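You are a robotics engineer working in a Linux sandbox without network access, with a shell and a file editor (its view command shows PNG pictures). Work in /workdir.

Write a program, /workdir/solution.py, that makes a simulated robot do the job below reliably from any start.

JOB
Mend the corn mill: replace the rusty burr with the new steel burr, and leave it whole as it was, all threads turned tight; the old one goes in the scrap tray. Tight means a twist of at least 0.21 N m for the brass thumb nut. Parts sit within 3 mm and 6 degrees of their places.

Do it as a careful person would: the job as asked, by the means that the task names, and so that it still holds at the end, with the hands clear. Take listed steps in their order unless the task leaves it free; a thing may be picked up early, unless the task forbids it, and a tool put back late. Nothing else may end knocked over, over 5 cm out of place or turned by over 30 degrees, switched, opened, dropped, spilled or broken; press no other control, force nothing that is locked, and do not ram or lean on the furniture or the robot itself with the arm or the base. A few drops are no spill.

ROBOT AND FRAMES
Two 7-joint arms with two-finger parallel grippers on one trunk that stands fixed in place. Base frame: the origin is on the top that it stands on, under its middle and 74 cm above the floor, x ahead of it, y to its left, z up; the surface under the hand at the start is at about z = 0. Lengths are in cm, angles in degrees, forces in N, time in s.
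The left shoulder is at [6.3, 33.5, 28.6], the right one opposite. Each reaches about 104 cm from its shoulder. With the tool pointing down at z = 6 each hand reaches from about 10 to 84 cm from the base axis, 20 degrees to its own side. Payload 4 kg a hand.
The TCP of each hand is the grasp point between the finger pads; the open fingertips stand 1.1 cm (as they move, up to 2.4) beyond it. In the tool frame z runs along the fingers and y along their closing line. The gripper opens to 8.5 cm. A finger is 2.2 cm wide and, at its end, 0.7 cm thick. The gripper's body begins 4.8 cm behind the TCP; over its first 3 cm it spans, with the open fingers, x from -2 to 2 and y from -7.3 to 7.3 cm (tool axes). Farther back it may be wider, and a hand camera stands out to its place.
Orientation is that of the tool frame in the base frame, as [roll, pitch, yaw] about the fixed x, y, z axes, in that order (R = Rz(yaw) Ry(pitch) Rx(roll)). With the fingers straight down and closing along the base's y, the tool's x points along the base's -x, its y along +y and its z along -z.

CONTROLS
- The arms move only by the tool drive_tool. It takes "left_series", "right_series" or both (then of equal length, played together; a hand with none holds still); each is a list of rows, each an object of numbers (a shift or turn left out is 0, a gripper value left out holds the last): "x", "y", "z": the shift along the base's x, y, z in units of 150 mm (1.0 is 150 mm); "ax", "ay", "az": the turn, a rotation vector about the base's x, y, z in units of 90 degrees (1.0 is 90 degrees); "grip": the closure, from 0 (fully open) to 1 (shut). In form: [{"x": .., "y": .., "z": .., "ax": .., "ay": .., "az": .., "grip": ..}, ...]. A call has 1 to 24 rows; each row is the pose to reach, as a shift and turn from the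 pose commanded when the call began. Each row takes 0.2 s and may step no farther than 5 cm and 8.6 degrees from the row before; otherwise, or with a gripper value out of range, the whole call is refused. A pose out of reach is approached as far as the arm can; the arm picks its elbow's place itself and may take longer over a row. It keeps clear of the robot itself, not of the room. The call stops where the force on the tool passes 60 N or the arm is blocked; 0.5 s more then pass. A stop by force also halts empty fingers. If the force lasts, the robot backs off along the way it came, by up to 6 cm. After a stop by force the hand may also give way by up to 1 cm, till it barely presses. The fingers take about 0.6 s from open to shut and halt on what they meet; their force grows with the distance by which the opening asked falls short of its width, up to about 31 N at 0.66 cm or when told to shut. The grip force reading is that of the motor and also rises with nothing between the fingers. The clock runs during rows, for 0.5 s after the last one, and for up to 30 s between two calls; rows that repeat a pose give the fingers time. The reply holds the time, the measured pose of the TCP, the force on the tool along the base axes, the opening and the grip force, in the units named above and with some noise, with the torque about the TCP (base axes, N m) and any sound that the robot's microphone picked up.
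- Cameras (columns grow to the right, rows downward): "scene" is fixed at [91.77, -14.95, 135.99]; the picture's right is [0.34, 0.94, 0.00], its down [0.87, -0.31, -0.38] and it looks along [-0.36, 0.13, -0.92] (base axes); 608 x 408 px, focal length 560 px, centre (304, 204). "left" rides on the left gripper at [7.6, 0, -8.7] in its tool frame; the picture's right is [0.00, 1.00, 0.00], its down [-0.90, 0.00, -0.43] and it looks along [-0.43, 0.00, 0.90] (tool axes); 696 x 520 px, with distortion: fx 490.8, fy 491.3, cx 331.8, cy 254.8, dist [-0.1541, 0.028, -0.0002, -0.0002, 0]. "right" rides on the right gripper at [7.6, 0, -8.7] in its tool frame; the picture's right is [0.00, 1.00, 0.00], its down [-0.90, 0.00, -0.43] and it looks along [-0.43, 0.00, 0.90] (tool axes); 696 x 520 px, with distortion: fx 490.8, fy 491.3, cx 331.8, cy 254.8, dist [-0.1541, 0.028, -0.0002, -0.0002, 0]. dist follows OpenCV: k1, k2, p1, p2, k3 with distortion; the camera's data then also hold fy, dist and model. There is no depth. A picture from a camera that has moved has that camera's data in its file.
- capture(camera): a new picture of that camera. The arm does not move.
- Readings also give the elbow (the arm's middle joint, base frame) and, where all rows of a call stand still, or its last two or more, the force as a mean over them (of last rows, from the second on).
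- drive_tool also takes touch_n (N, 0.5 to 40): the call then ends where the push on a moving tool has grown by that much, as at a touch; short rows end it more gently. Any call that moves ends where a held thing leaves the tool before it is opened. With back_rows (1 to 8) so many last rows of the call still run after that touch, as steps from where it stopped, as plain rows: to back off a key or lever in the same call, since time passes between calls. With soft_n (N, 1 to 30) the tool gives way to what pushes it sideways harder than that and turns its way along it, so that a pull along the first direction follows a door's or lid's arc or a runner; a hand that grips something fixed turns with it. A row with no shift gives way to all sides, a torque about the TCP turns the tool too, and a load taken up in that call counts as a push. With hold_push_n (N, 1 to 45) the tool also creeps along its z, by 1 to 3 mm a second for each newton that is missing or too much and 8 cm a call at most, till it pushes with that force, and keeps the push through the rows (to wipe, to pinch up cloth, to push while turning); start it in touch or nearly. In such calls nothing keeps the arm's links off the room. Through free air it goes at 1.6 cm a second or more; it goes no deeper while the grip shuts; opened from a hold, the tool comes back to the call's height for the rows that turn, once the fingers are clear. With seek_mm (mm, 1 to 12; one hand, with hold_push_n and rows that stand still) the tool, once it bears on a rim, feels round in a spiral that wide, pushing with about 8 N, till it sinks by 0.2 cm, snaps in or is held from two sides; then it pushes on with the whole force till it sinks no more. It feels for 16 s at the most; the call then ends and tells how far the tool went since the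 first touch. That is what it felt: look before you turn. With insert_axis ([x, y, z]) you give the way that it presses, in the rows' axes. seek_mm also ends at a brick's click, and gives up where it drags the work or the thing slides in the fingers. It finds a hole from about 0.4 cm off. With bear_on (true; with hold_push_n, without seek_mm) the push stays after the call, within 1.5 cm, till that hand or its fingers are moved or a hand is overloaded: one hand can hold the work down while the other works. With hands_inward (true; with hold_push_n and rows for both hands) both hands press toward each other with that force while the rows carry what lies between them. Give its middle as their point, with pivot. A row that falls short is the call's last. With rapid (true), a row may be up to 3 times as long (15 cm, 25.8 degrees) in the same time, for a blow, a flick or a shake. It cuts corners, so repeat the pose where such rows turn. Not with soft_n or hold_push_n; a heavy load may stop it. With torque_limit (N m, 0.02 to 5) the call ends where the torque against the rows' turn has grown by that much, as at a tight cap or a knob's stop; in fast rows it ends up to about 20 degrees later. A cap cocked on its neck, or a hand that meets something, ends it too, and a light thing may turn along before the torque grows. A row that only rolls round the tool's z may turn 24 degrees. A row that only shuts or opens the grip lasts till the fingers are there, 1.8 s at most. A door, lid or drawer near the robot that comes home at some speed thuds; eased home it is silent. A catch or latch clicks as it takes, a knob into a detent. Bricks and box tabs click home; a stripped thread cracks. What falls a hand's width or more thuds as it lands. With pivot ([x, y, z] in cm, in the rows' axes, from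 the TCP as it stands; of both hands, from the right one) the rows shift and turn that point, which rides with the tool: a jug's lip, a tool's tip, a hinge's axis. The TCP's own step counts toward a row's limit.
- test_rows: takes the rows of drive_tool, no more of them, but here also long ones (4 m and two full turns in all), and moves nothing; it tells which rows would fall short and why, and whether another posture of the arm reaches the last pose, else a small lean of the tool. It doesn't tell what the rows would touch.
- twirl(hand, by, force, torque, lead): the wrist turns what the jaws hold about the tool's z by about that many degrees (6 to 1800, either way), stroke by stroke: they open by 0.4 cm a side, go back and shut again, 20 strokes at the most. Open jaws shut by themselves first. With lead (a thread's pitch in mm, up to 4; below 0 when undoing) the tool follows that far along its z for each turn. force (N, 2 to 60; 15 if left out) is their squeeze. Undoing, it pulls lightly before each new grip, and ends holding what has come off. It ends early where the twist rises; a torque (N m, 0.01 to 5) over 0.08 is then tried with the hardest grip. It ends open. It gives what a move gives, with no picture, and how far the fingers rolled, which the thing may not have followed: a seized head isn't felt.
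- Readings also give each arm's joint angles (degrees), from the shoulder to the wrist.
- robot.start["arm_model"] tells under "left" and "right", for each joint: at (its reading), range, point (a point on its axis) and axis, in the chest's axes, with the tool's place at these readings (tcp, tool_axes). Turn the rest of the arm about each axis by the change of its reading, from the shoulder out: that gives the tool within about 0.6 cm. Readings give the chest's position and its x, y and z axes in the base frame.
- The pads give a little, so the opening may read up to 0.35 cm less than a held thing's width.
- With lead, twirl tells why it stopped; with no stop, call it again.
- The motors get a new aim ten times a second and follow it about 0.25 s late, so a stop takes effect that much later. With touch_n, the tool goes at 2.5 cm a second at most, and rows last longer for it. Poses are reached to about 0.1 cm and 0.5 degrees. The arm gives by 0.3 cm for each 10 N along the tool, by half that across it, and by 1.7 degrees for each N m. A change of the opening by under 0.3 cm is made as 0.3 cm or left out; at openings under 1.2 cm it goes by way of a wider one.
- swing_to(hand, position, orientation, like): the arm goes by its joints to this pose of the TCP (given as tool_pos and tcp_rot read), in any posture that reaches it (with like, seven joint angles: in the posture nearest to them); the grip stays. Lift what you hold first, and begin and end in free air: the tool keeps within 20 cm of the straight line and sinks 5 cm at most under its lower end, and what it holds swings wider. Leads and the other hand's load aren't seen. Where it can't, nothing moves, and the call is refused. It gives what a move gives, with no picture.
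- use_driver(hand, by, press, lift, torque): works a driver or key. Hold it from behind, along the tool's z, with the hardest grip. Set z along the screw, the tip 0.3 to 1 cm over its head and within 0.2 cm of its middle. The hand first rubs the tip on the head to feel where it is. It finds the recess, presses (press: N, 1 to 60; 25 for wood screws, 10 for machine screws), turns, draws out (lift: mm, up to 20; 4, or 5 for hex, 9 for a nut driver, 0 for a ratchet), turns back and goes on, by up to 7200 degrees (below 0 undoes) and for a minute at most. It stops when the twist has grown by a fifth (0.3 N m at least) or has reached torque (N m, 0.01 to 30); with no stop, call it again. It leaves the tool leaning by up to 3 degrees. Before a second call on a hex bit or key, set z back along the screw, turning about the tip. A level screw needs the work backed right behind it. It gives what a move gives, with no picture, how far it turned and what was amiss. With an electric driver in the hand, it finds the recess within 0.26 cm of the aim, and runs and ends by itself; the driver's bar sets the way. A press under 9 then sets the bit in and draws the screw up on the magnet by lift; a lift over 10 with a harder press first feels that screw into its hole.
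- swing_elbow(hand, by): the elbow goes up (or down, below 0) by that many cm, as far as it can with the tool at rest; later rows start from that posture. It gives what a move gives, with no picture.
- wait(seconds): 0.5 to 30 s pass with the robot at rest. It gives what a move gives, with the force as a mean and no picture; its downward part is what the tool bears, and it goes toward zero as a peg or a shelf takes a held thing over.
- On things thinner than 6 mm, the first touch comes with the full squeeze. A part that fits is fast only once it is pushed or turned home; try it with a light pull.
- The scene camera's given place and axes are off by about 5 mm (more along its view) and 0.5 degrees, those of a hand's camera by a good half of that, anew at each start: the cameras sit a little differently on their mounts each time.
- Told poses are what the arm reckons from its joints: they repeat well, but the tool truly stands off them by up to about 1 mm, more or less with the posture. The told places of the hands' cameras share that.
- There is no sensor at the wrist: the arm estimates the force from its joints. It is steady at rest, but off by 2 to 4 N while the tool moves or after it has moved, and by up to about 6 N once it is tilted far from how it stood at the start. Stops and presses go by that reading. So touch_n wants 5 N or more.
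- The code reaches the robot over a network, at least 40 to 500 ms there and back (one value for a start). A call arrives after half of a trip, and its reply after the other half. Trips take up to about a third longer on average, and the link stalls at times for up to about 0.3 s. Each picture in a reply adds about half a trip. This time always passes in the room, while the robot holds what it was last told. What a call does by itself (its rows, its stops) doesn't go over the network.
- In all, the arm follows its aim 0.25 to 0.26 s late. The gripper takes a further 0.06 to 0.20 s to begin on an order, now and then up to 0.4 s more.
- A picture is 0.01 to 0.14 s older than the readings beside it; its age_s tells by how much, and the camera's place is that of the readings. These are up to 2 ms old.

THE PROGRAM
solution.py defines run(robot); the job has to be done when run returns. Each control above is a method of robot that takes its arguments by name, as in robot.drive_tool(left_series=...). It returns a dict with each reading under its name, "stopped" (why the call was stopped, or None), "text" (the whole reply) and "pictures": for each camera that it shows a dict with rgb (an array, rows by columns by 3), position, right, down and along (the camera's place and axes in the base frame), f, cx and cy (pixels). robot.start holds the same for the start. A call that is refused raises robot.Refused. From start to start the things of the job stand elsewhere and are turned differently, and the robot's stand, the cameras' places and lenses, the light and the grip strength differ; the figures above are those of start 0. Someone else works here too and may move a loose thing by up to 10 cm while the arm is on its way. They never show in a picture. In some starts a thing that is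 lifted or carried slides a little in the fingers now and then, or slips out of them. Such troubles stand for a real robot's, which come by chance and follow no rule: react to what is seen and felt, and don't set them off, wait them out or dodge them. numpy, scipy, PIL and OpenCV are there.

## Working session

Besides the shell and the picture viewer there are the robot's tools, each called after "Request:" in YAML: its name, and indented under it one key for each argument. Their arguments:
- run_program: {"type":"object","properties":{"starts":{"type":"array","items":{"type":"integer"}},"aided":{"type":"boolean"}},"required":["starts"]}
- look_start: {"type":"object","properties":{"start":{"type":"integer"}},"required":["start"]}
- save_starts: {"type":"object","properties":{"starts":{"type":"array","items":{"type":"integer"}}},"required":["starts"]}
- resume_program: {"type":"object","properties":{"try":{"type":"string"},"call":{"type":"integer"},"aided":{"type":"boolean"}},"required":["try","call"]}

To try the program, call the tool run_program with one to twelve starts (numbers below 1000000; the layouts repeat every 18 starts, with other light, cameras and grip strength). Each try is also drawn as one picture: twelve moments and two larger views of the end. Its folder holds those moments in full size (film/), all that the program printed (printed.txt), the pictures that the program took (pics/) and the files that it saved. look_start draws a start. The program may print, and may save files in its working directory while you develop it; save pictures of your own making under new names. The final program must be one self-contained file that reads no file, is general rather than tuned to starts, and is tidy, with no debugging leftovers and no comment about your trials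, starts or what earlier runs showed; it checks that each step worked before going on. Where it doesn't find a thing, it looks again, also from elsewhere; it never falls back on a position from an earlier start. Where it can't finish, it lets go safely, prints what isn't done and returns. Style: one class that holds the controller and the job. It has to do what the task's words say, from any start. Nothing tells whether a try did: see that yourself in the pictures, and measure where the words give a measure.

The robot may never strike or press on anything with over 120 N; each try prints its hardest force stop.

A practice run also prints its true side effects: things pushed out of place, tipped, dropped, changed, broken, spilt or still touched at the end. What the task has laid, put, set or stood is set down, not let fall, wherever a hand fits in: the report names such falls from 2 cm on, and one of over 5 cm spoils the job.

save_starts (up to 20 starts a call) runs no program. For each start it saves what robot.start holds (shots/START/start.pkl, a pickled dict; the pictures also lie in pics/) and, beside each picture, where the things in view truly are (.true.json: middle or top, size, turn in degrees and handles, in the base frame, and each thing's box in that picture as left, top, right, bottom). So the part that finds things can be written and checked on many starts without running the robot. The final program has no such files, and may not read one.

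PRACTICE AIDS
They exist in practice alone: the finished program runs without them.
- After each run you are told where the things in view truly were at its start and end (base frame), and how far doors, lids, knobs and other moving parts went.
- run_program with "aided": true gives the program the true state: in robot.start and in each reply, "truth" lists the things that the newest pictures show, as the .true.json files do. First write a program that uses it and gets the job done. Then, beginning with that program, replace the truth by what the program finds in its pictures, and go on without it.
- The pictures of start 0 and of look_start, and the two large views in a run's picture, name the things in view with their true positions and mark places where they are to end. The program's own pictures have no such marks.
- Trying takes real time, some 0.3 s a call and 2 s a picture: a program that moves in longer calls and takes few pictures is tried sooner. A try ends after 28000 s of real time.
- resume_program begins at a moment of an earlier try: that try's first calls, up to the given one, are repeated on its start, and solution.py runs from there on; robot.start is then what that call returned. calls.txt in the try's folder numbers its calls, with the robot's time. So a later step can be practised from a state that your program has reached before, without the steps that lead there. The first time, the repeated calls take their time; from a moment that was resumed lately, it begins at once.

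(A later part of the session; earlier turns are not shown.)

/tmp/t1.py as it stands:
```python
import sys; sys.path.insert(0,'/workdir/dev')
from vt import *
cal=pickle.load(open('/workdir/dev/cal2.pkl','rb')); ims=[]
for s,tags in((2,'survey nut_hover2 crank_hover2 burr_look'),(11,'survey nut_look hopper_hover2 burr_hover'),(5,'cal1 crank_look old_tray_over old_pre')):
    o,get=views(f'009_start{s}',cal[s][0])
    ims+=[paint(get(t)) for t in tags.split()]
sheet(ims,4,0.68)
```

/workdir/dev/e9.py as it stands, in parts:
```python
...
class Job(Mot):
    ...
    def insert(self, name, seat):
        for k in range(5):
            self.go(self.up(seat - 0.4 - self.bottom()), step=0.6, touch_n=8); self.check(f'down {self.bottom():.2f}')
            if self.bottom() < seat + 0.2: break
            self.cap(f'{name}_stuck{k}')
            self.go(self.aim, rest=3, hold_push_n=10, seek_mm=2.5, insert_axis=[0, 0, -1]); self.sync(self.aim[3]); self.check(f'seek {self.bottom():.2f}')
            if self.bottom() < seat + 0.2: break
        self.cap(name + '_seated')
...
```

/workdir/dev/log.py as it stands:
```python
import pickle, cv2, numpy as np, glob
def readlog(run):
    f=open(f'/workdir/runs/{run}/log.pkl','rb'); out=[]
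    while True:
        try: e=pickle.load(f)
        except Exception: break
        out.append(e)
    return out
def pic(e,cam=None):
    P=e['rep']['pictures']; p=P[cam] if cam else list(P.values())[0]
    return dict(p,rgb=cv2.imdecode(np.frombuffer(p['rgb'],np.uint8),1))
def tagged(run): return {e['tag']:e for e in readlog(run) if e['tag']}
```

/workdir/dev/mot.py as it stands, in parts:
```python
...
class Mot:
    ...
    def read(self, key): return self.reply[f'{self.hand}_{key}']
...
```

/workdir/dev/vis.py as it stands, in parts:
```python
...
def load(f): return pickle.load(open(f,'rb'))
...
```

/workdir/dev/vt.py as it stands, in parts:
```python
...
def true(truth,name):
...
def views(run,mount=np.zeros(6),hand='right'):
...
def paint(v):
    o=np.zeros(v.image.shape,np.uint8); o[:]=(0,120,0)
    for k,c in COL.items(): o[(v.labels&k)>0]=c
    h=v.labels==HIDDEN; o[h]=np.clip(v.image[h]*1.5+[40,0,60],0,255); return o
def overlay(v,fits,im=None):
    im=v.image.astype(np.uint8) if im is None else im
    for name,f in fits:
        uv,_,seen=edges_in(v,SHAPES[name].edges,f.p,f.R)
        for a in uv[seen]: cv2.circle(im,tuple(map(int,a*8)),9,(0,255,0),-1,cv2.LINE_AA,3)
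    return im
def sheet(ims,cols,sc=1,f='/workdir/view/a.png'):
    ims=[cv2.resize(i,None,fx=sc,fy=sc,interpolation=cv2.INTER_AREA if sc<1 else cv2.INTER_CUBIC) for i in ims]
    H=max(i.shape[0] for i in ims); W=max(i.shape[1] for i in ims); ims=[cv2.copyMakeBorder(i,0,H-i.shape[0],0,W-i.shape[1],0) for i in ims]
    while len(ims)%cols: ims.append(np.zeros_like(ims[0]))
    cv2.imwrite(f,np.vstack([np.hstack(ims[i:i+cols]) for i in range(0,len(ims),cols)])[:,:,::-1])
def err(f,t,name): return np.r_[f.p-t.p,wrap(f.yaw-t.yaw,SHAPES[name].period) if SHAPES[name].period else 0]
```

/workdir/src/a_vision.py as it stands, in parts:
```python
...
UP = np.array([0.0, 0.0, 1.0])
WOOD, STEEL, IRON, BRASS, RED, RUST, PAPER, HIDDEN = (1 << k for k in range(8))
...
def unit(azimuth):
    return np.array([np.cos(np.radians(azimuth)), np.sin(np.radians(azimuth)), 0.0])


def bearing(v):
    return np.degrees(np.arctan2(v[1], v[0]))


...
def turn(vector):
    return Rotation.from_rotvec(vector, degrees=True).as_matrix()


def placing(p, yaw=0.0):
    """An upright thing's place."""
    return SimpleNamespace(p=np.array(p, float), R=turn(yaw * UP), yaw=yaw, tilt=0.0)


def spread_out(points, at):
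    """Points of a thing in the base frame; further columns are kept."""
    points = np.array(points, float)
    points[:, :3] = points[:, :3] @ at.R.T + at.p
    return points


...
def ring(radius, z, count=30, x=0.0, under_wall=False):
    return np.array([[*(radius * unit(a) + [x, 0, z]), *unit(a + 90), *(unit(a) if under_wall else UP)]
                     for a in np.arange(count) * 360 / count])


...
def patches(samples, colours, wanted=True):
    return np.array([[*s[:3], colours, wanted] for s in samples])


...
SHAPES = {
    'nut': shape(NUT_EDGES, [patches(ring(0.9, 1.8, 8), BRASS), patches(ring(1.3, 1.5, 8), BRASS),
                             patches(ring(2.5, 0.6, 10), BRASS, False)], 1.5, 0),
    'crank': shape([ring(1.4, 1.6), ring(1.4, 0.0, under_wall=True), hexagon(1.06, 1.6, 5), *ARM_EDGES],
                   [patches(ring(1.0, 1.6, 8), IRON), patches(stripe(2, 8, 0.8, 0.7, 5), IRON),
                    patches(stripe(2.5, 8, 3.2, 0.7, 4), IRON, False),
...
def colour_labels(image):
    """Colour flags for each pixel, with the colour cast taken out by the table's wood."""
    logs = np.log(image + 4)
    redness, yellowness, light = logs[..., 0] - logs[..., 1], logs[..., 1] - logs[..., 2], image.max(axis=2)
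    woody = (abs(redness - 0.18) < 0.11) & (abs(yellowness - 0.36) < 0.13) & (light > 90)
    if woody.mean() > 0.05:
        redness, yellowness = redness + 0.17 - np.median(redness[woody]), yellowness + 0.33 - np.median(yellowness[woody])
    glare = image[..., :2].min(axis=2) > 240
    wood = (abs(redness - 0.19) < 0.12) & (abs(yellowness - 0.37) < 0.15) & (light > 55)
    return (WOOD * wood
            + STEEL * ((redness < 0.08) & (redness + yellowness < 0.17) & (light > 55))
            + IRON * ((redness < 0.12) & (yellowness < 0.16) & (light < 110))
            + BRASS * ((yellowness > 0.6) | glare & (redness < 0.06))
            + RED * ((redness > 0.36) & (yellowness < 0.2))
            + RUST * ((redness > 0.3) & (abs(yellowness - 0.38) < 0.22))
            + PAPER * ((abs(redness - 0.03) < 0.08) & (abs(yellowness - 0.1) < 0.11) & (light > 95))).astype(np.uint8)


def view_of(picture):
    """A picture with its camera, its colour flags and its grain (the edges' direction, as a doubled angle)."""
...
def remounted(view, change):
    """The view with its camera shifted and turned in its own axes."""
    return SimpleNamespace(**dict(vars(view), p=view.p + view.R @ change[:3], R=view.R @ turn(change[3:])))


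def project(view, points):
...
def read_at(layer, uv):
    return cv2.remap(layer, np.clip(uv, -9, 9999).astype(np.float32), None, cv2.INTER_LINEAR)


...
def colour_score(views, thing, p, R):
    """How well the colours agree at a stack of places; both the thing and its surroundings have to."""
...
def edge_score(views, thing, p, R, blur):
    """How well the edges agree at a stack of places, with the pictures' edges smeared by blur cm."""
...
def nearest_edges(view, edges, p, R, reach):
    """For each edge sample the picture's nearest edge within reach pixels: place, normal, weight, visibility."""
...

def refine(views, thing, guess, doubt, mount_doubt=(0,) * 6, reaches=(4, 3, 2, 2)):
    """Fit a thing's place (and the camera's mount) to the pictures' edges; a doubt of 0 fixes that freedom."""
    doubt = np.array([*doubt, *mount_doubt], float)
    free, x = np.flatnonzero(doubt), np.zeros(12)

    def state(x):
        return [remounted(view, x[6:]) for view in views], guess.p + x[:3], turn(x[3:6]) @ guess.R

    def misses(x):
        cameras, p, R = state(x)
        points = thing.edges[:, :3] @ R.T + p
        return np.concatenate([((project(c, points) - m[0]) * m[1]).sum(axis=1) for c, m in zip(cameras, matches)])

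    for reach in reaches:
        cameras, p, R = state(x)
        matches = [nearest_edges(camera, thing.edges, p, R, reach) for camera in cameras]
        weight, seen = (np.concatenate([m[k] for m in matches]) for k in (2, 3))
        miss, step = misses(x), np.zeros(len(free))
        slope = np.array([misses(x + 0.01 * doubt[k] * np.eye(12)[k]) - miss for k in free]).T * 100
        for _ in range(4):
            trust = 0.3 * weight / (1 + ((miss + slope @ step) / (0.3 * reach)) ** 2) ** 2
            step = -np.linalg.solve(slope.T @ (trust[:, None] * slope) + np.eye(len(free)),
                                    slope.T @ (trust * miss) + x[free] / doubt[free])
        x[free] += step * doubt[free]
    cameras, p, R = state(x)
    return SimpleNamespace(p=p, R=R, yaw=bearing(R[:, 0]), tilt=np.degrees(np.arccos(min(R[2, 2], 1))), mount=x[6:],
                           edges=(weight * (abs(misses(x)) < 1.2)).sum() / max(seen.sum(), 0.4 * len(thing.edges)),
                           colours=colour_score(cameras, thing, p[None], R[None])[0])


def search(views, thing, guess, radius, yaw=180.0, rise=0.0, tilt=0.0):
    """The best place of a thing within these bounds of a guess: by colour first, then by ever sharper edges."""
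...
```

View /workdir/view/a.png

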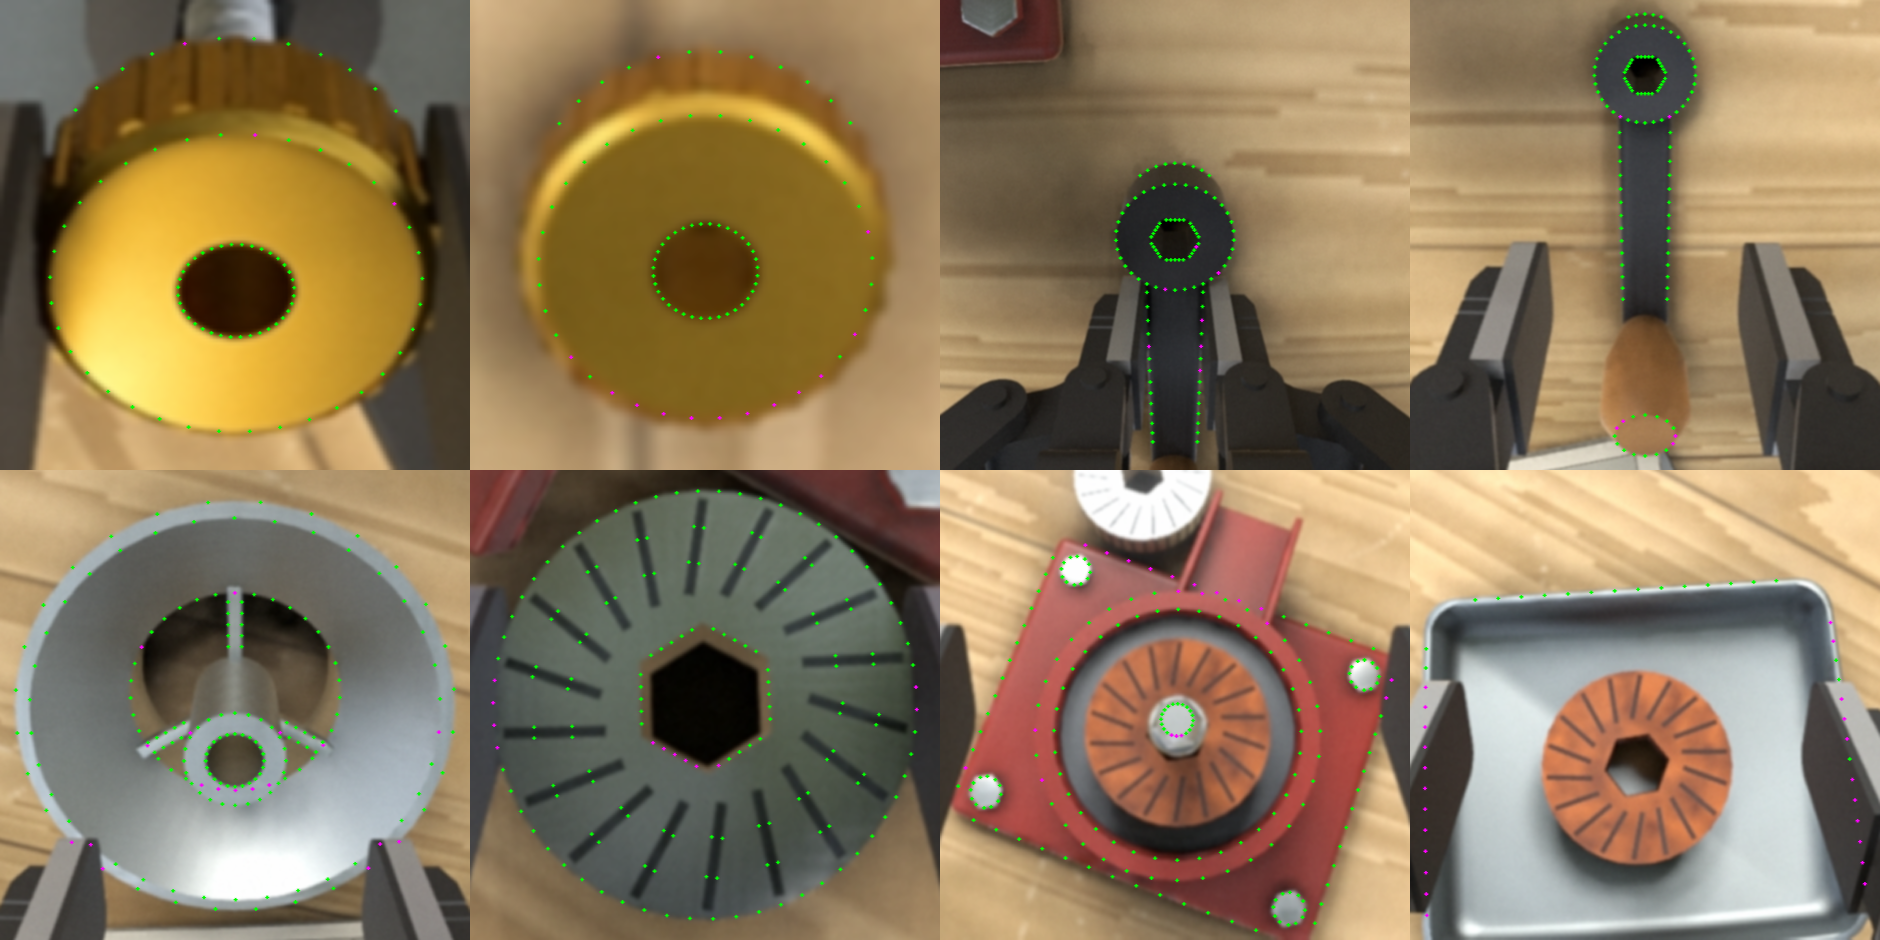

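```bash
cd /workdir && sed -i "s/(11,'survey nut_look/(14,'survey nut_look/" /tmp/t1.py && python3 /tmp/t1.py && echo ok
```

```text
ok
```

View /workdir/view/a.png

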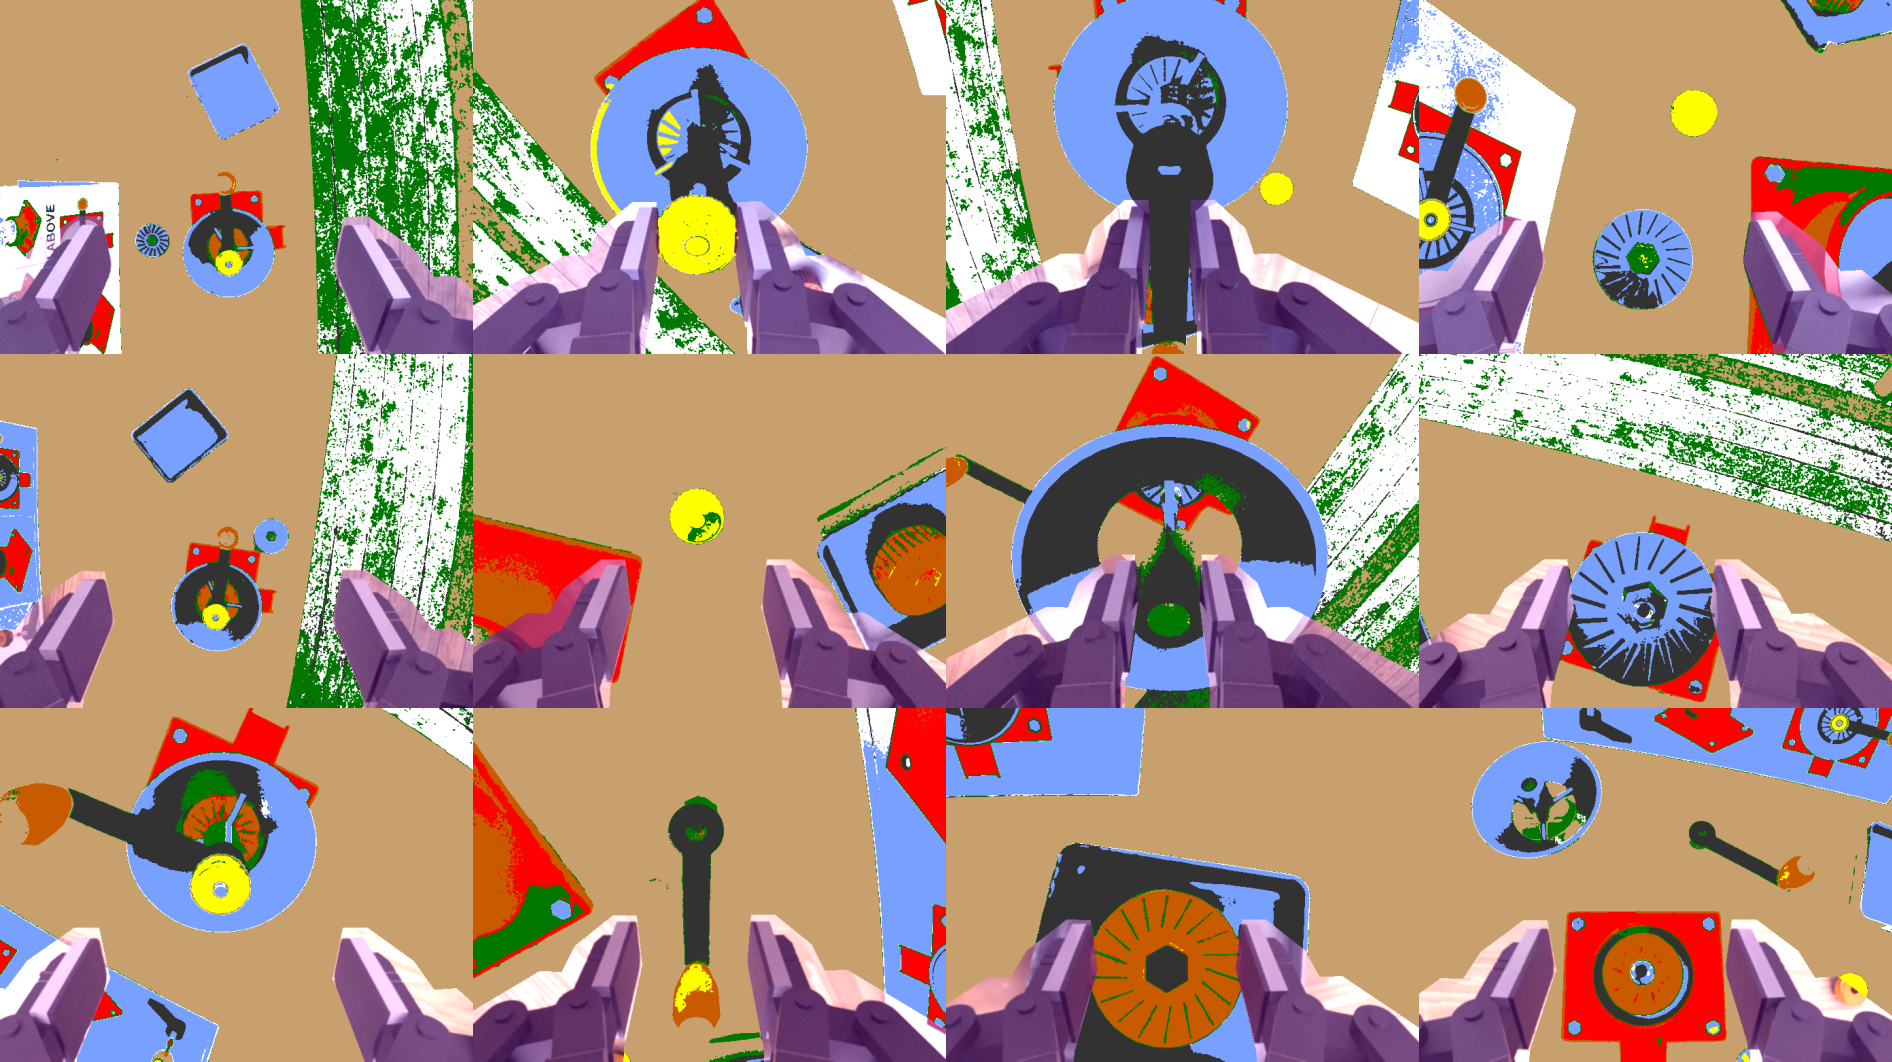

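```bash
cd /workdir && cat > dev/t_scene.py <<'E'
from vt import *
for s in range(18):
    st=pickle.load(open(f'/workdir/shots/{s}/start.pkl','rb')); v=view_of(st['pictures']['scene']); T=json.load(open(f'/workdir/shots/{s}/pics/000_scene.true.json'))['things']; o=f'{s:2d}'; t0=time.time()
    for name,c,r in(('mill',(45,0,0),55),('tray',None,45),('steel burr',None,40),('leaflet',None,55)):
        f=search([v],SHAPES[name],placing(c or M.p),r); t=true(T,name)
        if name=='mill': M=f
        e=err(f,t,name) if t else np.r_[f.p,f.yaw]; o+=f' | {name[:4]}{" " if t else "?"}{np.hypot(*e[:2]):4.1f} {e[3]:4.0f} e{f.edges:.2f} c{f.colours:.2f}'
    print(o,round(time.time()-t0,1))
E
cat > dev/t_hand.py <<'E'
from vt import *
cal=pickle.load(open('/workdir/dev/cal2.pkl','rb')); rng=np.random.default_rng(1); S={}
FLAT={'nut':'nut_park_left nut_look crank_pre old_pre','crank':'crank_park_left crank_look old_pre','hopper':'hopper_pre hopper_park_left hopper_look hopper_done','steel burr':'survey burr_look burr_done','rusty burr':'old_pre old_tray_left','tray':'survey old_tray_left old_tray_over','mill':'survey cal0 end','leaflet':'survey'}
HELD={'nut':'nut_lifted nut_park_over nut_hover nut_hover2 nut_seated','crank':'crank_off_grip crank_lifted crank_park_over crank_hover crank_hover2 crank_seated crank_pre crank_done','hopper':'hopper_off_grip hopper_lifted hopper_park_over hopper_hover hopper_hover2 hopper_seated','steel burr':'burr_fetch_grip burr_hover burr_hover2 burr_seated','rusty burr':'old_lifted old_tray_over'}
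for s in cal:
    o,get=views(f'009_start{s}',cal[s][0])
    for mode,U in(('flat',FLAT),('held',HELD)):
      for name,tags in U.items():
        for t in tags.split():
            if t not in o or (s,t)==(0,'burr_fetch_grip'): continue
            v=get(t); tr=true(v.truth,name)
            if not tr: continue
            t0=time.time()
            if mode=='flat':
                f=search([v],SHAPES[name],placing(tr.p+np.r_[rng.uniform(-9,9,2),0],rng.uniform(-180,180)),12)
            else:
                g=placing(tr.p+rng.uniform(-.4,.4,3),tr.yaw+rng.uniform(-8,8)); g.R=turn(rng.uniform(-4,4,3)*[1,1,0])@g.R
                f=search([v],SHAPES[name],g,0.8,15,0.7,10)
            e=err(f,tr,name); S.setdefault((mode,name),[]).append([*e,f.tilt-tr.tilt,f.edges,f.colours,time.time()-t0])
            if np.abs(e[:3]).max()>0.2 or abs(e[3])>2.5 or abs(f.tilt-tr.tilt)>3 or f.edges<0.35 or f.colours<0.6: print(s,mode,name,t,np.round(e,2),round(f.tilt,1),tr.tilt,round(f.edges,2),round(f.colours,2))
for k,x in S.items():
    x=np.array(x); print(k,len(x),'mad',np.round(np.median(abs(x[:,:5]),0)*1.48,2),'edges',np.round(np.percentile(x[:,5],[0,10,50]),2),'col',np.round(np.percentile(x[:,6],[0,10,50]),2),'t',round(x[:,7].mean(),2))
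E
cd dev; (python3 t_scene.py > /tmp/o1 2>&1 &); python3 t_hand.py > /tmp/o2 2>&1; cat /tmp/o1; wc -l /tmp/o2; tail -60 /tmp/o2
```

```text
 0 | mill  0.7    0 e0.59 c0.65 | tray  1.2    0 e0.90 c1.00 | stee  0.8    1 e0.49 c1.00 | leaf  1.1   -0 e0.63 c0.85 1.4
 1 | mill  0.2    0 e0.62 c0.74 | tray  0.5    0 e0.87 c1.00 | stee  0.3   -6 e0.52 c1.00 | leaf  0.5   -0 e0.91 c0.89 1.1
 2 | mill  0.5   -1 e0.59 c0.76 | tray  0.8   -2 e0.95 c1.00 | stee  0.4    5 e0.42 c0.81 | leaf  0.2   -1 e0.69 c0.82 1.1
 3 | mill  1.1   -0 e0.57 c0.72 | tray  1.2    0 e0.96 c1.00 | stee  1.1    8 e0.67 c1.00 | leaf  0.9   -0 e0.85 c0.83 1.2
 4 | mill  0.4   -0 e0.63 c0.70 | tray  0.5    1 e0.85 c1.00 | stee  0.4   -7 e0.45 c0.94 | leaf  0.8    0 e0.79 c0.85 1.1
 5 | mill  2.0   -1 e0.60 c0.76 | tray  2.0   -1 e0.93 c1.00 | stee  1.8    3 e0.42 c0.88 | leaf  1.4   -1 e0.77 c0.84 1.1
 6 | mill  0.4   -0 e0.67 c0.74 | tray  0.6   -0 e0.99 c1.00 | stee  0.5   -0 e0.92 c1.00 | leaf  1.0    0 e0.77 c0.88 1.1
 7 | mill  1.1   -0 e0.63 c0.76 | tray  1.2   -0 e0.99 c1.00 | stee  1.3   -4 e0.84 c1.00 | leaf  1.4   -0 e0.96 c0.84 1.1
 8 | mill  1.3  -13 e0.38 c0.60 | tray  1.6   -1 e0.87 c0.97 | stee 13.0  -19 e0.22 c0.81 | leaf  1.0   -0 e0.64 c0.78 1.0
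 9 | mill  0.6    0 e0.67 c0.83 | tray  0.8    0 e0.97 c1.00 | stee 37.7   30 e0.09 c0.80 | leaf  0.8    0 e0.95 c0.80 1.2
10 | mill  1.2   -0 e0.60 c0.74 | tray  1.3    2 e0.93 c0.86 | stee  1.2   -5 e0.48 c1.00 | leaf?15.5   79 e0.67 c0.75 1.1
11 | mill  0.7    0 e0.59 c0.74 | tray  1.0   -3 e0.95 c1.00 | stee  0.6   -4 e0.75 c1.00 | leaf  0.8   -1 e0.73 c0.82 1.1
12 | mill  0.6   -0 e0.62 c0.79 | tray  0.3    0 e0.92 c1.00 | stee  0.5   -0 e0.77 c0.95 | leaf  0.6    0 e0.80 c0.86 1.3
13 | mill  0.5   -0 e0.64 c0.74 | tray 33.9  -32 e0.28 c0.77 | stee  0.5   -8 e0.65 c1.00 | leaf?28.9  104 e0.72 c0.69 1.1
14 | mill  1.2   -0 e0.57 c0.65 | tray  1.5   -0 e0.88 c1.00 | stee  1.2   10 e0.65 c1.00 | leaf  1.0   -0 e0.88 c0.83 1.2
15 | mill  0.9   -0 e0.69 c0.72 | tray  1.2   -0 e0.89 c1.00 | stee  1.0   -4 e0.73 c1.00 | leaf  1.0   -1 e0.79 c0.86 1.2
16 | mill  1.0    0 e0.66 c0.70 | tray  0.9   -0 e0.96 c1.00 | stee  1.0   -4 e0.82 c1.00 | leaf?13.9   96 e0.72 c0.76 1.2
17 | mill  1.3   -0 e0.67 c0.74 | tray  1.8    0 e0.69 c1.00 | stee 56.6   -6 e0.11 c1.00 | leaf  1.5   -3 e0.73 c0.83 1.0
94 /tmp/o2
3 flat nut old_pre [-15.43  -1.03   0.     0.  ] 0.0 0 0.17 0.0
3 held hopper hopper_off_grip [ 0.2  -0.14  0.05  6.22] 2.0 0 0.4 0.86
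3 held steel burr burr_fetch_grip [ 0.13  0.17  0.06 -0.19] 6.2 0 0.79 1.0
3 held rusty burr old_lifted [ 0.05  0.01 -0.03 -3.01] 3.0 0 0.52 1.0
5 flat nut nut_park_left [-0.01  0.03  0.    0.  ] 0.0 0 0.95 0.12
5 flat nut nut_look [-0.02  0.03  0.    0.  ] 0.0 0 0.97 0.19
5 flat rusty burr old_pre [ 1.000e-02  2.000e-02  0.000e+00 -2.005e+01] 0.0 0 0.79 0.88
5 flat tray survey [-0.03  0.25  0.   -0.25] 0.0 0.0 0.94 1.0
5 held nut nut_lifted [ 0.42 -0.22 -0.31  0.  ] 5.6 0 0.67 0.81
5 held nut nut_park_over [-0.04 -0.02 -0.04  0.  ] 1.6 0 0.96 0.56
5 held crank crank_lifted [-0.04 -0.08  0.13  0.44] 5.7 1 0.6 1.0
5 held crank crank_hover [ 0.07 -0.09  0.    0.58] 4.1 0 0.74 1.0
5 held crank crank_seated [ 0.14  0.11  0.01 -0.61] 6.2 0 0.47 0.94
5 held hopper hopper_off_grip [ 0.04  0.02  0.01 -9.75] 0.2 0 0.64 0.85
5 held hopper hopper_lifted [-0.03  0.    0.03 -4.47] 0.2 0 0.74 0.94
5 held hopper hopper_seated [ 0.09  0.24 -0.08  2.5 ] 1.7 0 0.46 1.0
5 held steel burr burr_hover2 [ 0.13 -0.05 -0.08 -0.03] 3.6 0 0.76 1.0
5 held steel burr burr_seated [ 0.1  -0.12  0.4  -0.56] 5.5 0 0.44 0.95
6 flat rusty burr old_pre [-1.000e-02 -5.000e-02  0.000e+00 -2.008e+01] 0.0 0 0.77 0.89
6 flat mill end [-4.0000e-02 -8.0000e-02  0.0000e+00  1.1993e+02] 0.0 0.0 0.57 0.72
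6 held crank crank_park_over [ 0.19  0.03 -0.13 -0.44] 4.6 1 0.58 1.0
6 held crank crank_done [ 0.51 -0.14 -0.91  0.29] 4.6 6 0.47 0.92
6 held steel burr burr_hover [-2.000e-02  7.000e-02 -3.000e-02 -2.014e+01] 2.2 2 0.72 1.0
6 held steel burr burr_seated [ 0.27 -0.17  0.64 -1.38] 7.9 0 0.49 0.9
6 held rusty burr old_lifted [-0.09 -0.15  0.01  3.97] 3.9 0 0.57 1.0
8 flat nut old_pre [-15.53   3.21   0.     0.  ] 0.0 0 0.23 0.0
8 flat mill end [-5.0000e-02 -0.0000e+00  0.0000e+00  1.1909e+02] 0.0 0.0 0.44 0.71
8 held nut nut_lifted [ 0.22  0.06 -0.04  0.  ] 2.7 1 0.87 1.0
8 held hopper hopper_lifted [ 0.58 -0.24  0.03  8.02] 5.0 0 0.3 0.93
8 held hopper hopper_hover [ 0.59  0.2   0.39 -6.52] 3.1 0 0.32 0.95
8 held hopper hopper_seated [-0.06  0.    0.02 -3.68] 0.0 0 0.64 1.0
8 held rusty burr old_lifted [-0.07 -0.12  0.09 -1.65] 7.0 0 0.54 0.9
8 held rusty burr old_tray_over [-0.11 -0.11  0.12 -1.67] 6.3 0 0.61 0.9
11 flat nut crank_pre [-0.1   0.01  0.    0.  ] 0.0 0 0.3 0.75
11 flat nut old_pre [-7.82 -3.59  0.    0.  ] 0.0 0 0.17 0.0
11 flat crank old_pre [ 16.25  -5.43   0.   -90.72] 0.0 0 0.23 0.36
11 held hopper hopper_off_grip [ 0.03  0.03  0.01 -7.64] 0.1 0 0.68 0.9
11 held hopper hopper_seated [-0.01 -0.    0.03 -7.88] 0.1 0 0.65 1.0
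11 held steel burr burr_seated [ 0.15 -0.3   0.37 -0.15] 7.3 0 0.55 0.92
14 flat nut old_pre [-4.01 -5.21  0.    0.  ] 0.0 0 0.21 0.0
14 flat crank old_pre [ 11.63 -13.1    0.    -2.  ] 0.0 0 0.24 0.46
14 flat mill end [-4.0000e-02  2.0000e-02  0.0000e+00 -1.2158e+02] 0.0 0.0 0.44 0.69
14 held nut nut_park_over [ 0.07 -0.06 -0.05  0.  ] 1.7 1 0.86 0.44
14 held crank crank_pre [ 0.4  -0.01 -0.36  0.4 ] 5.0 4 0.62 0.92
14 held hopper hopper_lifted [-3.000e-02  4.000e-02 -1.000e-02  1.154e+01] 0.1 0 0.83 0.94
14 held steel burr burr_hover2 [ 0.11 -0.08  0.04 -0.16] 3.3 0 0.84 1.0
14 held steel burr burr_seated [ 0.19 -0.16  0.15 -0.41] 5.2 0 0.6 1.0
14 held rusty burr old_lifted [ 0.02  0.06  0.07 -0.17] 3.0 0 0.83 0.7
('flat', 'nut') 32 mad [0.07 0.08 0.   0.   0.  ] edges [0.   0.17 0.77] col [0.   0.   0.91] t 0.07
('flat', 'crank') 25 mad [0.05 0.05 0.   0.17 0.  ] edges [0.23 0.27 0.8 ] col [0.36 0.62 1.  ] t 0.11
('flat', 'hopper') 33 mad [0.03 0.04 0.   0.15 0.  ] edges [0.72 0.76 0.82] col [0.89 0.96 1.  ] t 0.13
('flat', 'steel burr') 26 mad [0.04 0.05 0.   0.46 0.  ] edges [0.75 0.85 0.91] col [0.95 0.98 1.  ] t 0.1
('flat', 'rusty burr') 18 mad [0.04 0.05 0.   0.13 0.  ] edges [0.76 0.78 0.92] col [0.81 0.88 1.  ] t 0.1
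('flat', 'tray') 27 mad [0.08 0.16 0.   0.52 0.  ] edges [0.67 0.69 0.91] col [0.81 0.89 1.  ] t 0.07
('flat', 'mill') 23 mad [0.06 0.05 0.   0.08 0.  ] edges [0.44 0.53 0.58] col [0.68 0.69 0.72] t 0.23
('held', 'nut') 33 mad [0.06 0.05 0.05 0.   0.92] edges [0.67 0.87 0.92] col [0.25 0.39 0.9 ] t 0.07
('held', 'crank') 56 mad [0.08 0.06 0.04 0.28 0.98] edges [0.47 0.58 0.69] col [0.88 0.93 1.  ] t 0.1
('held', 'hopper') 48 mad [0.05 0.06 0.04 0.57 0.3 ] edges [0.3  0.5  0.76] col [0.72 0.78 0.93] t 0.12
('held', 'rusty burr') 18 mad [0.07 0.07 0.05 0.41 2.16] edges [0.5  0.54 0.84] col [0.58 0.7  0.7 ] t 0.1
('held', 'steel burr') 32 mad [0.06 0.04 0.03 0.34 1.25] edges [0.44 0.56 0.84] col [0.9  0.96 1.  ] t 0.1
```

```bash
cd /workdir && cat > /tmp/t1.py <<'E'
import sys; sys.path.insert(0,'/workdir/dev')
from vt import *
cal=pickle.load(open('/workdir/dev/cal2.pkl','rb')); ims=[];B=[]
for s,tags in((5,'nut_look nut_park_over nut_lifted'),(14,'nut_park_over'),(11,'crank_pre'),(2,'nut_look')):
    o,get=views(f'009_start{s}',cal[s][0])
    for t in tags.split():
        v=get(t); tr=true(v.truth,'nut'); c=project(v,tr.p+[0,0,1.5]); h=int(2.6*490/np.linalg.norm(v.p-tr.p))
        for L,im in((ims,v.image.astype(np.uint8)),(B,paint(v))): L.append(cv2.resize(cv2.getRectSubPix(im,(2*h,2*h),tuple(map(float,c))),(280,280)))
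        print(s,t,read_at(v.image,project(v,spread_out(ring(0.9,1.8,4)[:,:3],tr))[None])[0].astype(int).tolist(),np.percentile(v.image[(v.labels&WOOD)>0][:,0],[50,99]))
sheet(ims+B,6)
E
python3 /tmp/t1.py
```

```text
5 nut_look [[235, 236, 227], [235, 236, 235], [236, 238, 234], [235, 235, 218]] [197.65343475 228.05555664]
5 nut_park_over [[239, 240, 239], [239, 240, 239], [239, 240, 240], [240, 242, 224]] [159.45243835 225.10110062]
5 nut_lifted [[243, 214, 103], [244, 224, 118], [207, 161, 57], [214, 166, 59]] [192.96762848 232.22172012]
14 nut_park_over [[234, 213, 109], [230, 225, 180], [233, 229, 204], [234, 220, 120]] [144.23181152 188.80730438]
11 crank_pre [[148, 121, 40], [112, 104, 88], [150, 122, 45], [150, 123, 40]] [216.66648865 254.90333679]
2 nut_look [[231, 237, 140], [232, 246, 217], [230, 244, 197], [230, 236, 137]] [181.15325928 210.32866852]
```

View /workdir/view/a.png

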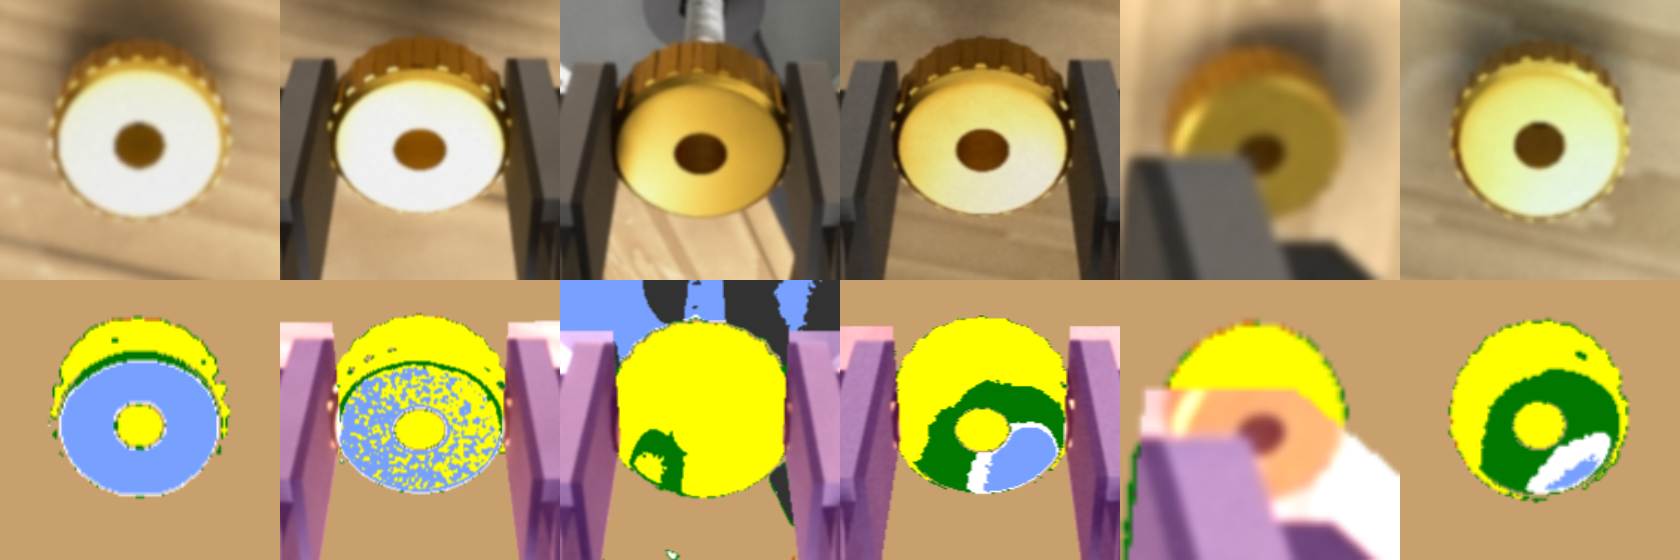

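```bash
cd /workdir && python3 - <<'E'
s=open('src/a_vision.py').read()
s=s.replace("glare = image[..., :2].min(axis=2) > 240","glare = (image[..., :2].min(axis=2) > 205) & (redness < 0.09)")
s=s.replace("BRASS * ((yellowness > 0.6) | glare & (redness < 0.06))","BRASS * ((yellowness > 0.6) | (yellowness - redness > 0.4) | glare)")
s=s.replace("""[patches(ring(0.9, 1.8, 8), BRASS), patches(ring(1.3, 1.5, 8), BRASS),
                             patches(ring(2.5, 0.6, 10), BRASS, False)]""","""[patches(ring(0.9, 1.8, 8), BRASS), patches(ring(1.3, 1.2, 8), BRASS),
                             patches(ring(0.15, 1.8, 3), WOOD, False), patches(ring(2.5, 0.6, 10), BRASS, False)]""")
a=s.index("def refine(")
s=s[:a]+'''def displaced(guess, x, azimuth):
    """Places reached from a guess by shifts and turns, given along and across a bearing."""
    axes = turn(azimuth * UP)
    return guess.p + x[..., :3] @ axes.T, turn(x[..., 3:6] @ axes.T) @ guess.R


def refine(views, thing, guess, doubt, azimuth=0.0, first=np.zeros(6), mount_doubt=np.zeros(6), reaches=(5, 3, 2, 2)):
    """Fit a thing's place (and the camera's mount) to the pictures' edges; a doubt of 0 fixes that freedom."""
    doubt, x = np.array([*doubt, *mount_doubt], float), np.array([*first, *np.zeros(6)])
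    free = np.flatnonzero(doubt)

    def state(x):
        return [remounted(view, x[6:]) for view in views], *displaced(guess, x, azimuth)

    def misses(x):
        cameras, p, R = state(x)
        points = thing.edges[:, :3] @ R.T + p
        return np.concatenate([((project(c, points) - m[0]) * m[1]).sum(axis=1) for c, m in zip(cameras, matches)])

    for reach in reaches:
        cameras, p, R = state(x)
        matches = [nearest_edges(camera, thing.edges, p, R, reach) for camera in cameras]
        weight, seen = (np.concatenate([m[k] for m in matches]) for k in (2, 3))
        miss, step = misses(x), np.zeros(len(free))
        slope = np.array([misses(x + 0.001 * doubt[k] * np.eye(12)[k]) - miss for k in free]).T * 1000
        for _ in range(4):
            trust = 0.3 * weight / (1 + ((miss + slope @ step) / (0.4 * reach)) ** 2) ** 2
            step = -np.linalg.solve(slope.T @ (trust[:, None] * slope) + np.eye(len(free)),
                                    slope.T @ (trust * miss) + x[free] / doubt[free])
        x[free] += step * doubt[free]
    cameras, p, R = state(x)
    return SimpleNamespace(p=p, R=R, yaw=bearing(R[:, 0]), tilt=np.degrees(np.arccos(min(R[2, 2], 1))), x=x,
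                           edges=(weight / (1 + (misses(x) / 1.2) ** 4)).sum() / max(seen.sum(), 0.4 * len(thing.edges)),
                           colours=colour_score(cameras, thing, p[None], R[None])[0])


def search(views, thing, guess, bounds, azimuth=0.0):
    """The best place of a thing within bounds of a guess: by colour first, then by ever sharper edges."""
    random = np.random.default_rng(0)
    bounds = np.array([*bounds[:5], min(bounds[5], thing.period / 2)], float)
    scale = np.array([1, 1, 1] + [57.3 / thing.size] * 3)
    step = min(bounds[0] / 2, max(0.6, thing.size / 7))
    count = int(np.clip(np.prod(np.maximum(1.5 * bounds / scale / step, 1)), 1000, 60000))
    x = random.uniform(-1, 1, (count, 6)) * bounds * (np.arange(count) > 0)[:, None]
    x = x[np.argsort(-colour_score(views, thing, *displaced(guess, x, azimuth)))[:1000], None]
    for keep in (64, 32, 16, 10, 6, 4, 3, 3):
        p, R = displaced(guess, x.reshape(-1, 6), azimuth)
        score = (colour_score(views, thing, p, R) + edge_score(views, thing, p, R, 0.6 * step)).reshape(len(x), -1)
        order = np.argsort(-score.max(axis=1))[:keep]
        parents = x[order, score.argmax(axis=1)[order]]
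        noise = random.normal(size=(keep, 640 // keep, 6)) * np.minimum(step * scale, bounds / 2)
        noise[:, 0] = 0
        x, step = np.clip(parents[:, None] + noise, -bounds, bounds), 0.65 * step
    fits = [refine(views, thing, guess, bounds / 2, azimuth, first, reaches=(8, 5, 3, 2, 2)) for first in parents]
    best = max(fits, key=merit)
    spun = np.array([[*best.x[:5], yaw] for yaw in np.arange(-bounds[5], bounds[5] + 1)])
    first = spun[np.argmax(edge_score(views, thing, *displaced(guess, spun, azimuth), 0.03))]
    return max(best, refine(views, thing, guess, bounds / 2, azimuth, first), key=merit)


def merit(fit):
    return fit.edges + 0.3 * fit.colours
'''
open('src/a_vision.py','w').write(s)
s=open('dev/t_scene.py').read().replace("placing(c or M.p),r)","placing(c or M.p),[r,r,0,0,0,180])"); open('dev/t_scene.py','w').write(s)
s=open('dev/t_hand.py').read()
s=s.replace("rng.uniform(-180,180)),12)","rng.uniform(-180,180)),[12,12,0,0,0,180])")
s=s.replace("""g=placing(tr.p+rng.uniform(-.4,.4,3),tr.yaw+rng.uniform(-8,8)); g.R=turn(rng.uniform(-4,4,3)*[1,1,0])@g.R
                f=search([v],SHAPES[name],g,0.8,15,0.7,10)""","""az=bearing(v.hand.R[:,0]); g=placing(tr.p+turn(az*UP)@(rng.uniform(-.4,.4,3)*[1,.3,1]),tr.yaw+rng.uniform(-8,8)*(0.3 if name=='crank' else 1)); g.R=turn(rng.uniform(-3,3)*unit(az+90))@g.R
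                f=search([v],SHAPES[name],g,[.8,.3,.8,1,10,20],az)""")
s=s.replace("crank_pre old_pre'","crank_pre'").replace("crank_look old_pre","crank_look").replace("cal0 end","cal0").replace("print(s,mode,name,t,np.round(e,2)","print(s,mode,name,t,np.round(e,2).tolist()")
s=s.replace("tr=true(v.truth,name)","tr=true(v.truth,name)")
open('dev/t_hand.py','w').write(s)
E
cd dev; (python3 t_scene.py > /tmp/o1 2>&1 &); python3 t_hand.py > /tmp/o2 2>&1; grep -E "^( 8| 9|13|17| 2)" /tmp/o1; wc -l /tmp/o2; tail -60 /tmp/o2
```

```text
 2 | mill  0.5   -1 e0.60 c0.76 | tray  0.9   -1 e0.92 c1.00 | stee  0.4    8 e0.43 c0.75 | leaf  0.2   -1 e0.69 c0.82 2.1
 8 | mill  1.4   -4 e0.42 c0.57 | tray  1.6   -1 e0.88 c0.97 | stee 12.0   21 e0.25 c0.49 | leaf  1.1   -0 e0.67 c0.75 2.0
 9 | mill  0.6   -0 e0.65 c0.83 | tray  0.8    0 e0.95 c1.00 | stee  0.8    5 e0.81 c1.00 | leaf  0.8    0 e0.92 c0.80 2.1
13 | mill  0.5   -0 e0.64 c0.74 | tray  1.2   -1 e0.59 c0.68 | stee  0.5   -4 e0.60 c1.00 | leaf?28.9  104 e0.71 c0.69 2.1
17 | mill  1.3   -0 e0.64 c0.74 | tray  1.8    0 e0.73 c1.00 | stee  1.4   -3 e0.81 c1.00 | leaf  1.5   -3 e0.69 c0.82 1.9
30 /tmp/o2
0 flat tray old_tray_over [-0.22, 0.06, 0.0, -0.41] 0.0 0.0 0.98 0.89
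0 held hopper hopper_lifted [-0.02, 0.04, 0.02, -9.36] 0.1 0 0.75 0.93
1 flat nut crank_pre [8.42, -11.51, 0.0, 0.0] 0.0 0 0.2 0.0
1 flat tray survey [-0.28, 0.13, 0.0, -0.63] 0.0 0.0 0.95 1.0
1 flat tray old_tray_over [-0.08, 0.24, 0.0, -0.23] 0.0 0.0 0.93 0.94
1 held hopper hopper_seated [-0.12, -0.1, 0.04, 9.77] 0.2 0 0.68 1.0
1 held rusty burr old_lifted [0.01, 0.02, 0.03, 0.27] 1.1 1 0.86 0.58
2 flat tray survey [-0.05, -0.26, 0.0, -0.25] 0.0 0.0 0.91 1.0
2 flat tray old_tray_over [-0.07, -0.21, 0.0, -0.44] 0.0 0.0 0.93 0.88
2 held hopper hopper_off_grip [-0.05, -0.01, 0.02, -10.56] 0.1 0 0.7 1.0
3 flat nut crank_pre [-1.87, 6.74, 0.0, 0.0] 0.0 0 0.13 0.38
3 held hopper hopper_off_grip [-0.0, -0.03, -0.04, -9.45] 0.3 0 0.65 0.84
3 held steel burr burr_seated [-0.04, 0.0, -0.0, -20.29] 0.4 0 0.59 0.95
5 flat rusty burr old_pre [0.01, 0.02, 0.0, 19.96] 0.0 0 0.83 0.88
5 flat tray survey [-0.03, 0.23, 0.0, -0.15] 0.0 0.0 0.94 1.0
6 held steel burr burr_seated [-0.0, 0.02, -0.02, -20.07] 0.3 0 0.59 1.0
11 flat nut crank_pre [0.14, -0.04, 0.0, 0.0] 0.0 0 0.41 0.38
11 held rusty burr old_lifted [-0.02, -0.04, -0.01, -0.26] 0.3 0 0.9 0.57
('flat', 'nut') 23 mad [0.06 0.08 0.   0.   0.  ] edges [0.13 0.41 0.85] col [0.   0.45 1.  ] t 0.13
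('flat', 'crank') 16 mad [0.05 0.04 0.   0.17 0.  ] edges [0.77 0.78 0.81] col [1. 1. 1.] t 0.22
('flat', 'hopper') 33 mad [0.03 0.04 0.   0.15 0.  ] edges [0.72 0.75 0.81] col [0.94 0.94 1.  ] t 0.28
('flat', 'steel burr') 26 mad [0.03 0.05 0.   0.44 0.  ] edges [0.72 0.84 0.9 ] col [0.9  0.98 1.  ] t 0.2
('flat', 'rusty burr') 18 mad [0.04 0.05 0.   0.1  0.  ] edges [0.83 0.86 0.92] col [0.81 0.88 0.98] t 0.2
('flat', 'tray') 27 mad [0.12 0.16 0.   0.39 0.  ] edges [0.72 0.8  0.93] col [0.75 0.89 1.  ] t 0.13
('flat', 'mill') 18 mad [0.04 0.05 0.   0.04 0.  ] edges [0.54 0.55 0.6 ] col [0.68 0.69 0.74] t 0.5
('held', 'nut') 33 mad [0.05 0.04 0.04 0.   0.64] edges [0.83 0.88 0.91] col [0.85 0.92 1.  ] t 0.13
('held', 'crank') 56 mad [0.05 0.05 0.04 0.25 0.66] edges [0.56 0.61 0.7 ] col [0.83 0.93 1.  ] t 0.18
('held', 'hopper') 48 mad [0.04 0.05 0.03 0.38 0.24] edges [0.64 0.69 0.79] col [0.72 0.77 0.93] t 0.25
('held', 'rusty burr') 18 mad [0.02 0.04 0.05 0.19 0.34] edges [0.84 0.87 0.91] col [0.57 0.62 0.7 ] t 0.21
('held', 'steel burr') 32 mad [0.03 0.05 0.02 0.29 0.34] edges [0.54 0.59 0.87] col [0.95 1.   1.  ] t 0.2
```

```bash
cd /workdir && cat > /tmp/t1.py <<'E'
import sys; sys.path.insert(0,'/workdir/dev')
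from vt import *
cal=pickle.load(open('/workdir/dev/cal2.pkl','rb')); ims=[];B=[]
for s,tags in((0,'hopper_lifted'),(1,'hopper_seated'),(2,'hopper_off_grip'),(3,'hopper_off_grip'),(5,'hopper_hover2'),(8,'hopper_hover2')):
    o,get=views(f'009_start{s}',cal[s][0])
    for t in tags.split():
        v=get(t); tr=true(v.truth,'hopper'); f=refine([v],SHAPES['hopper'],tr,[.2,.2,.2,1,1,0]); im=overlay(v,[('hopper',f)])
        ims.append(im[170:330,190:480])
sheet(ims,3,2.1)
E
python3 /tmp/t1.py
```

```text
(no output)
```

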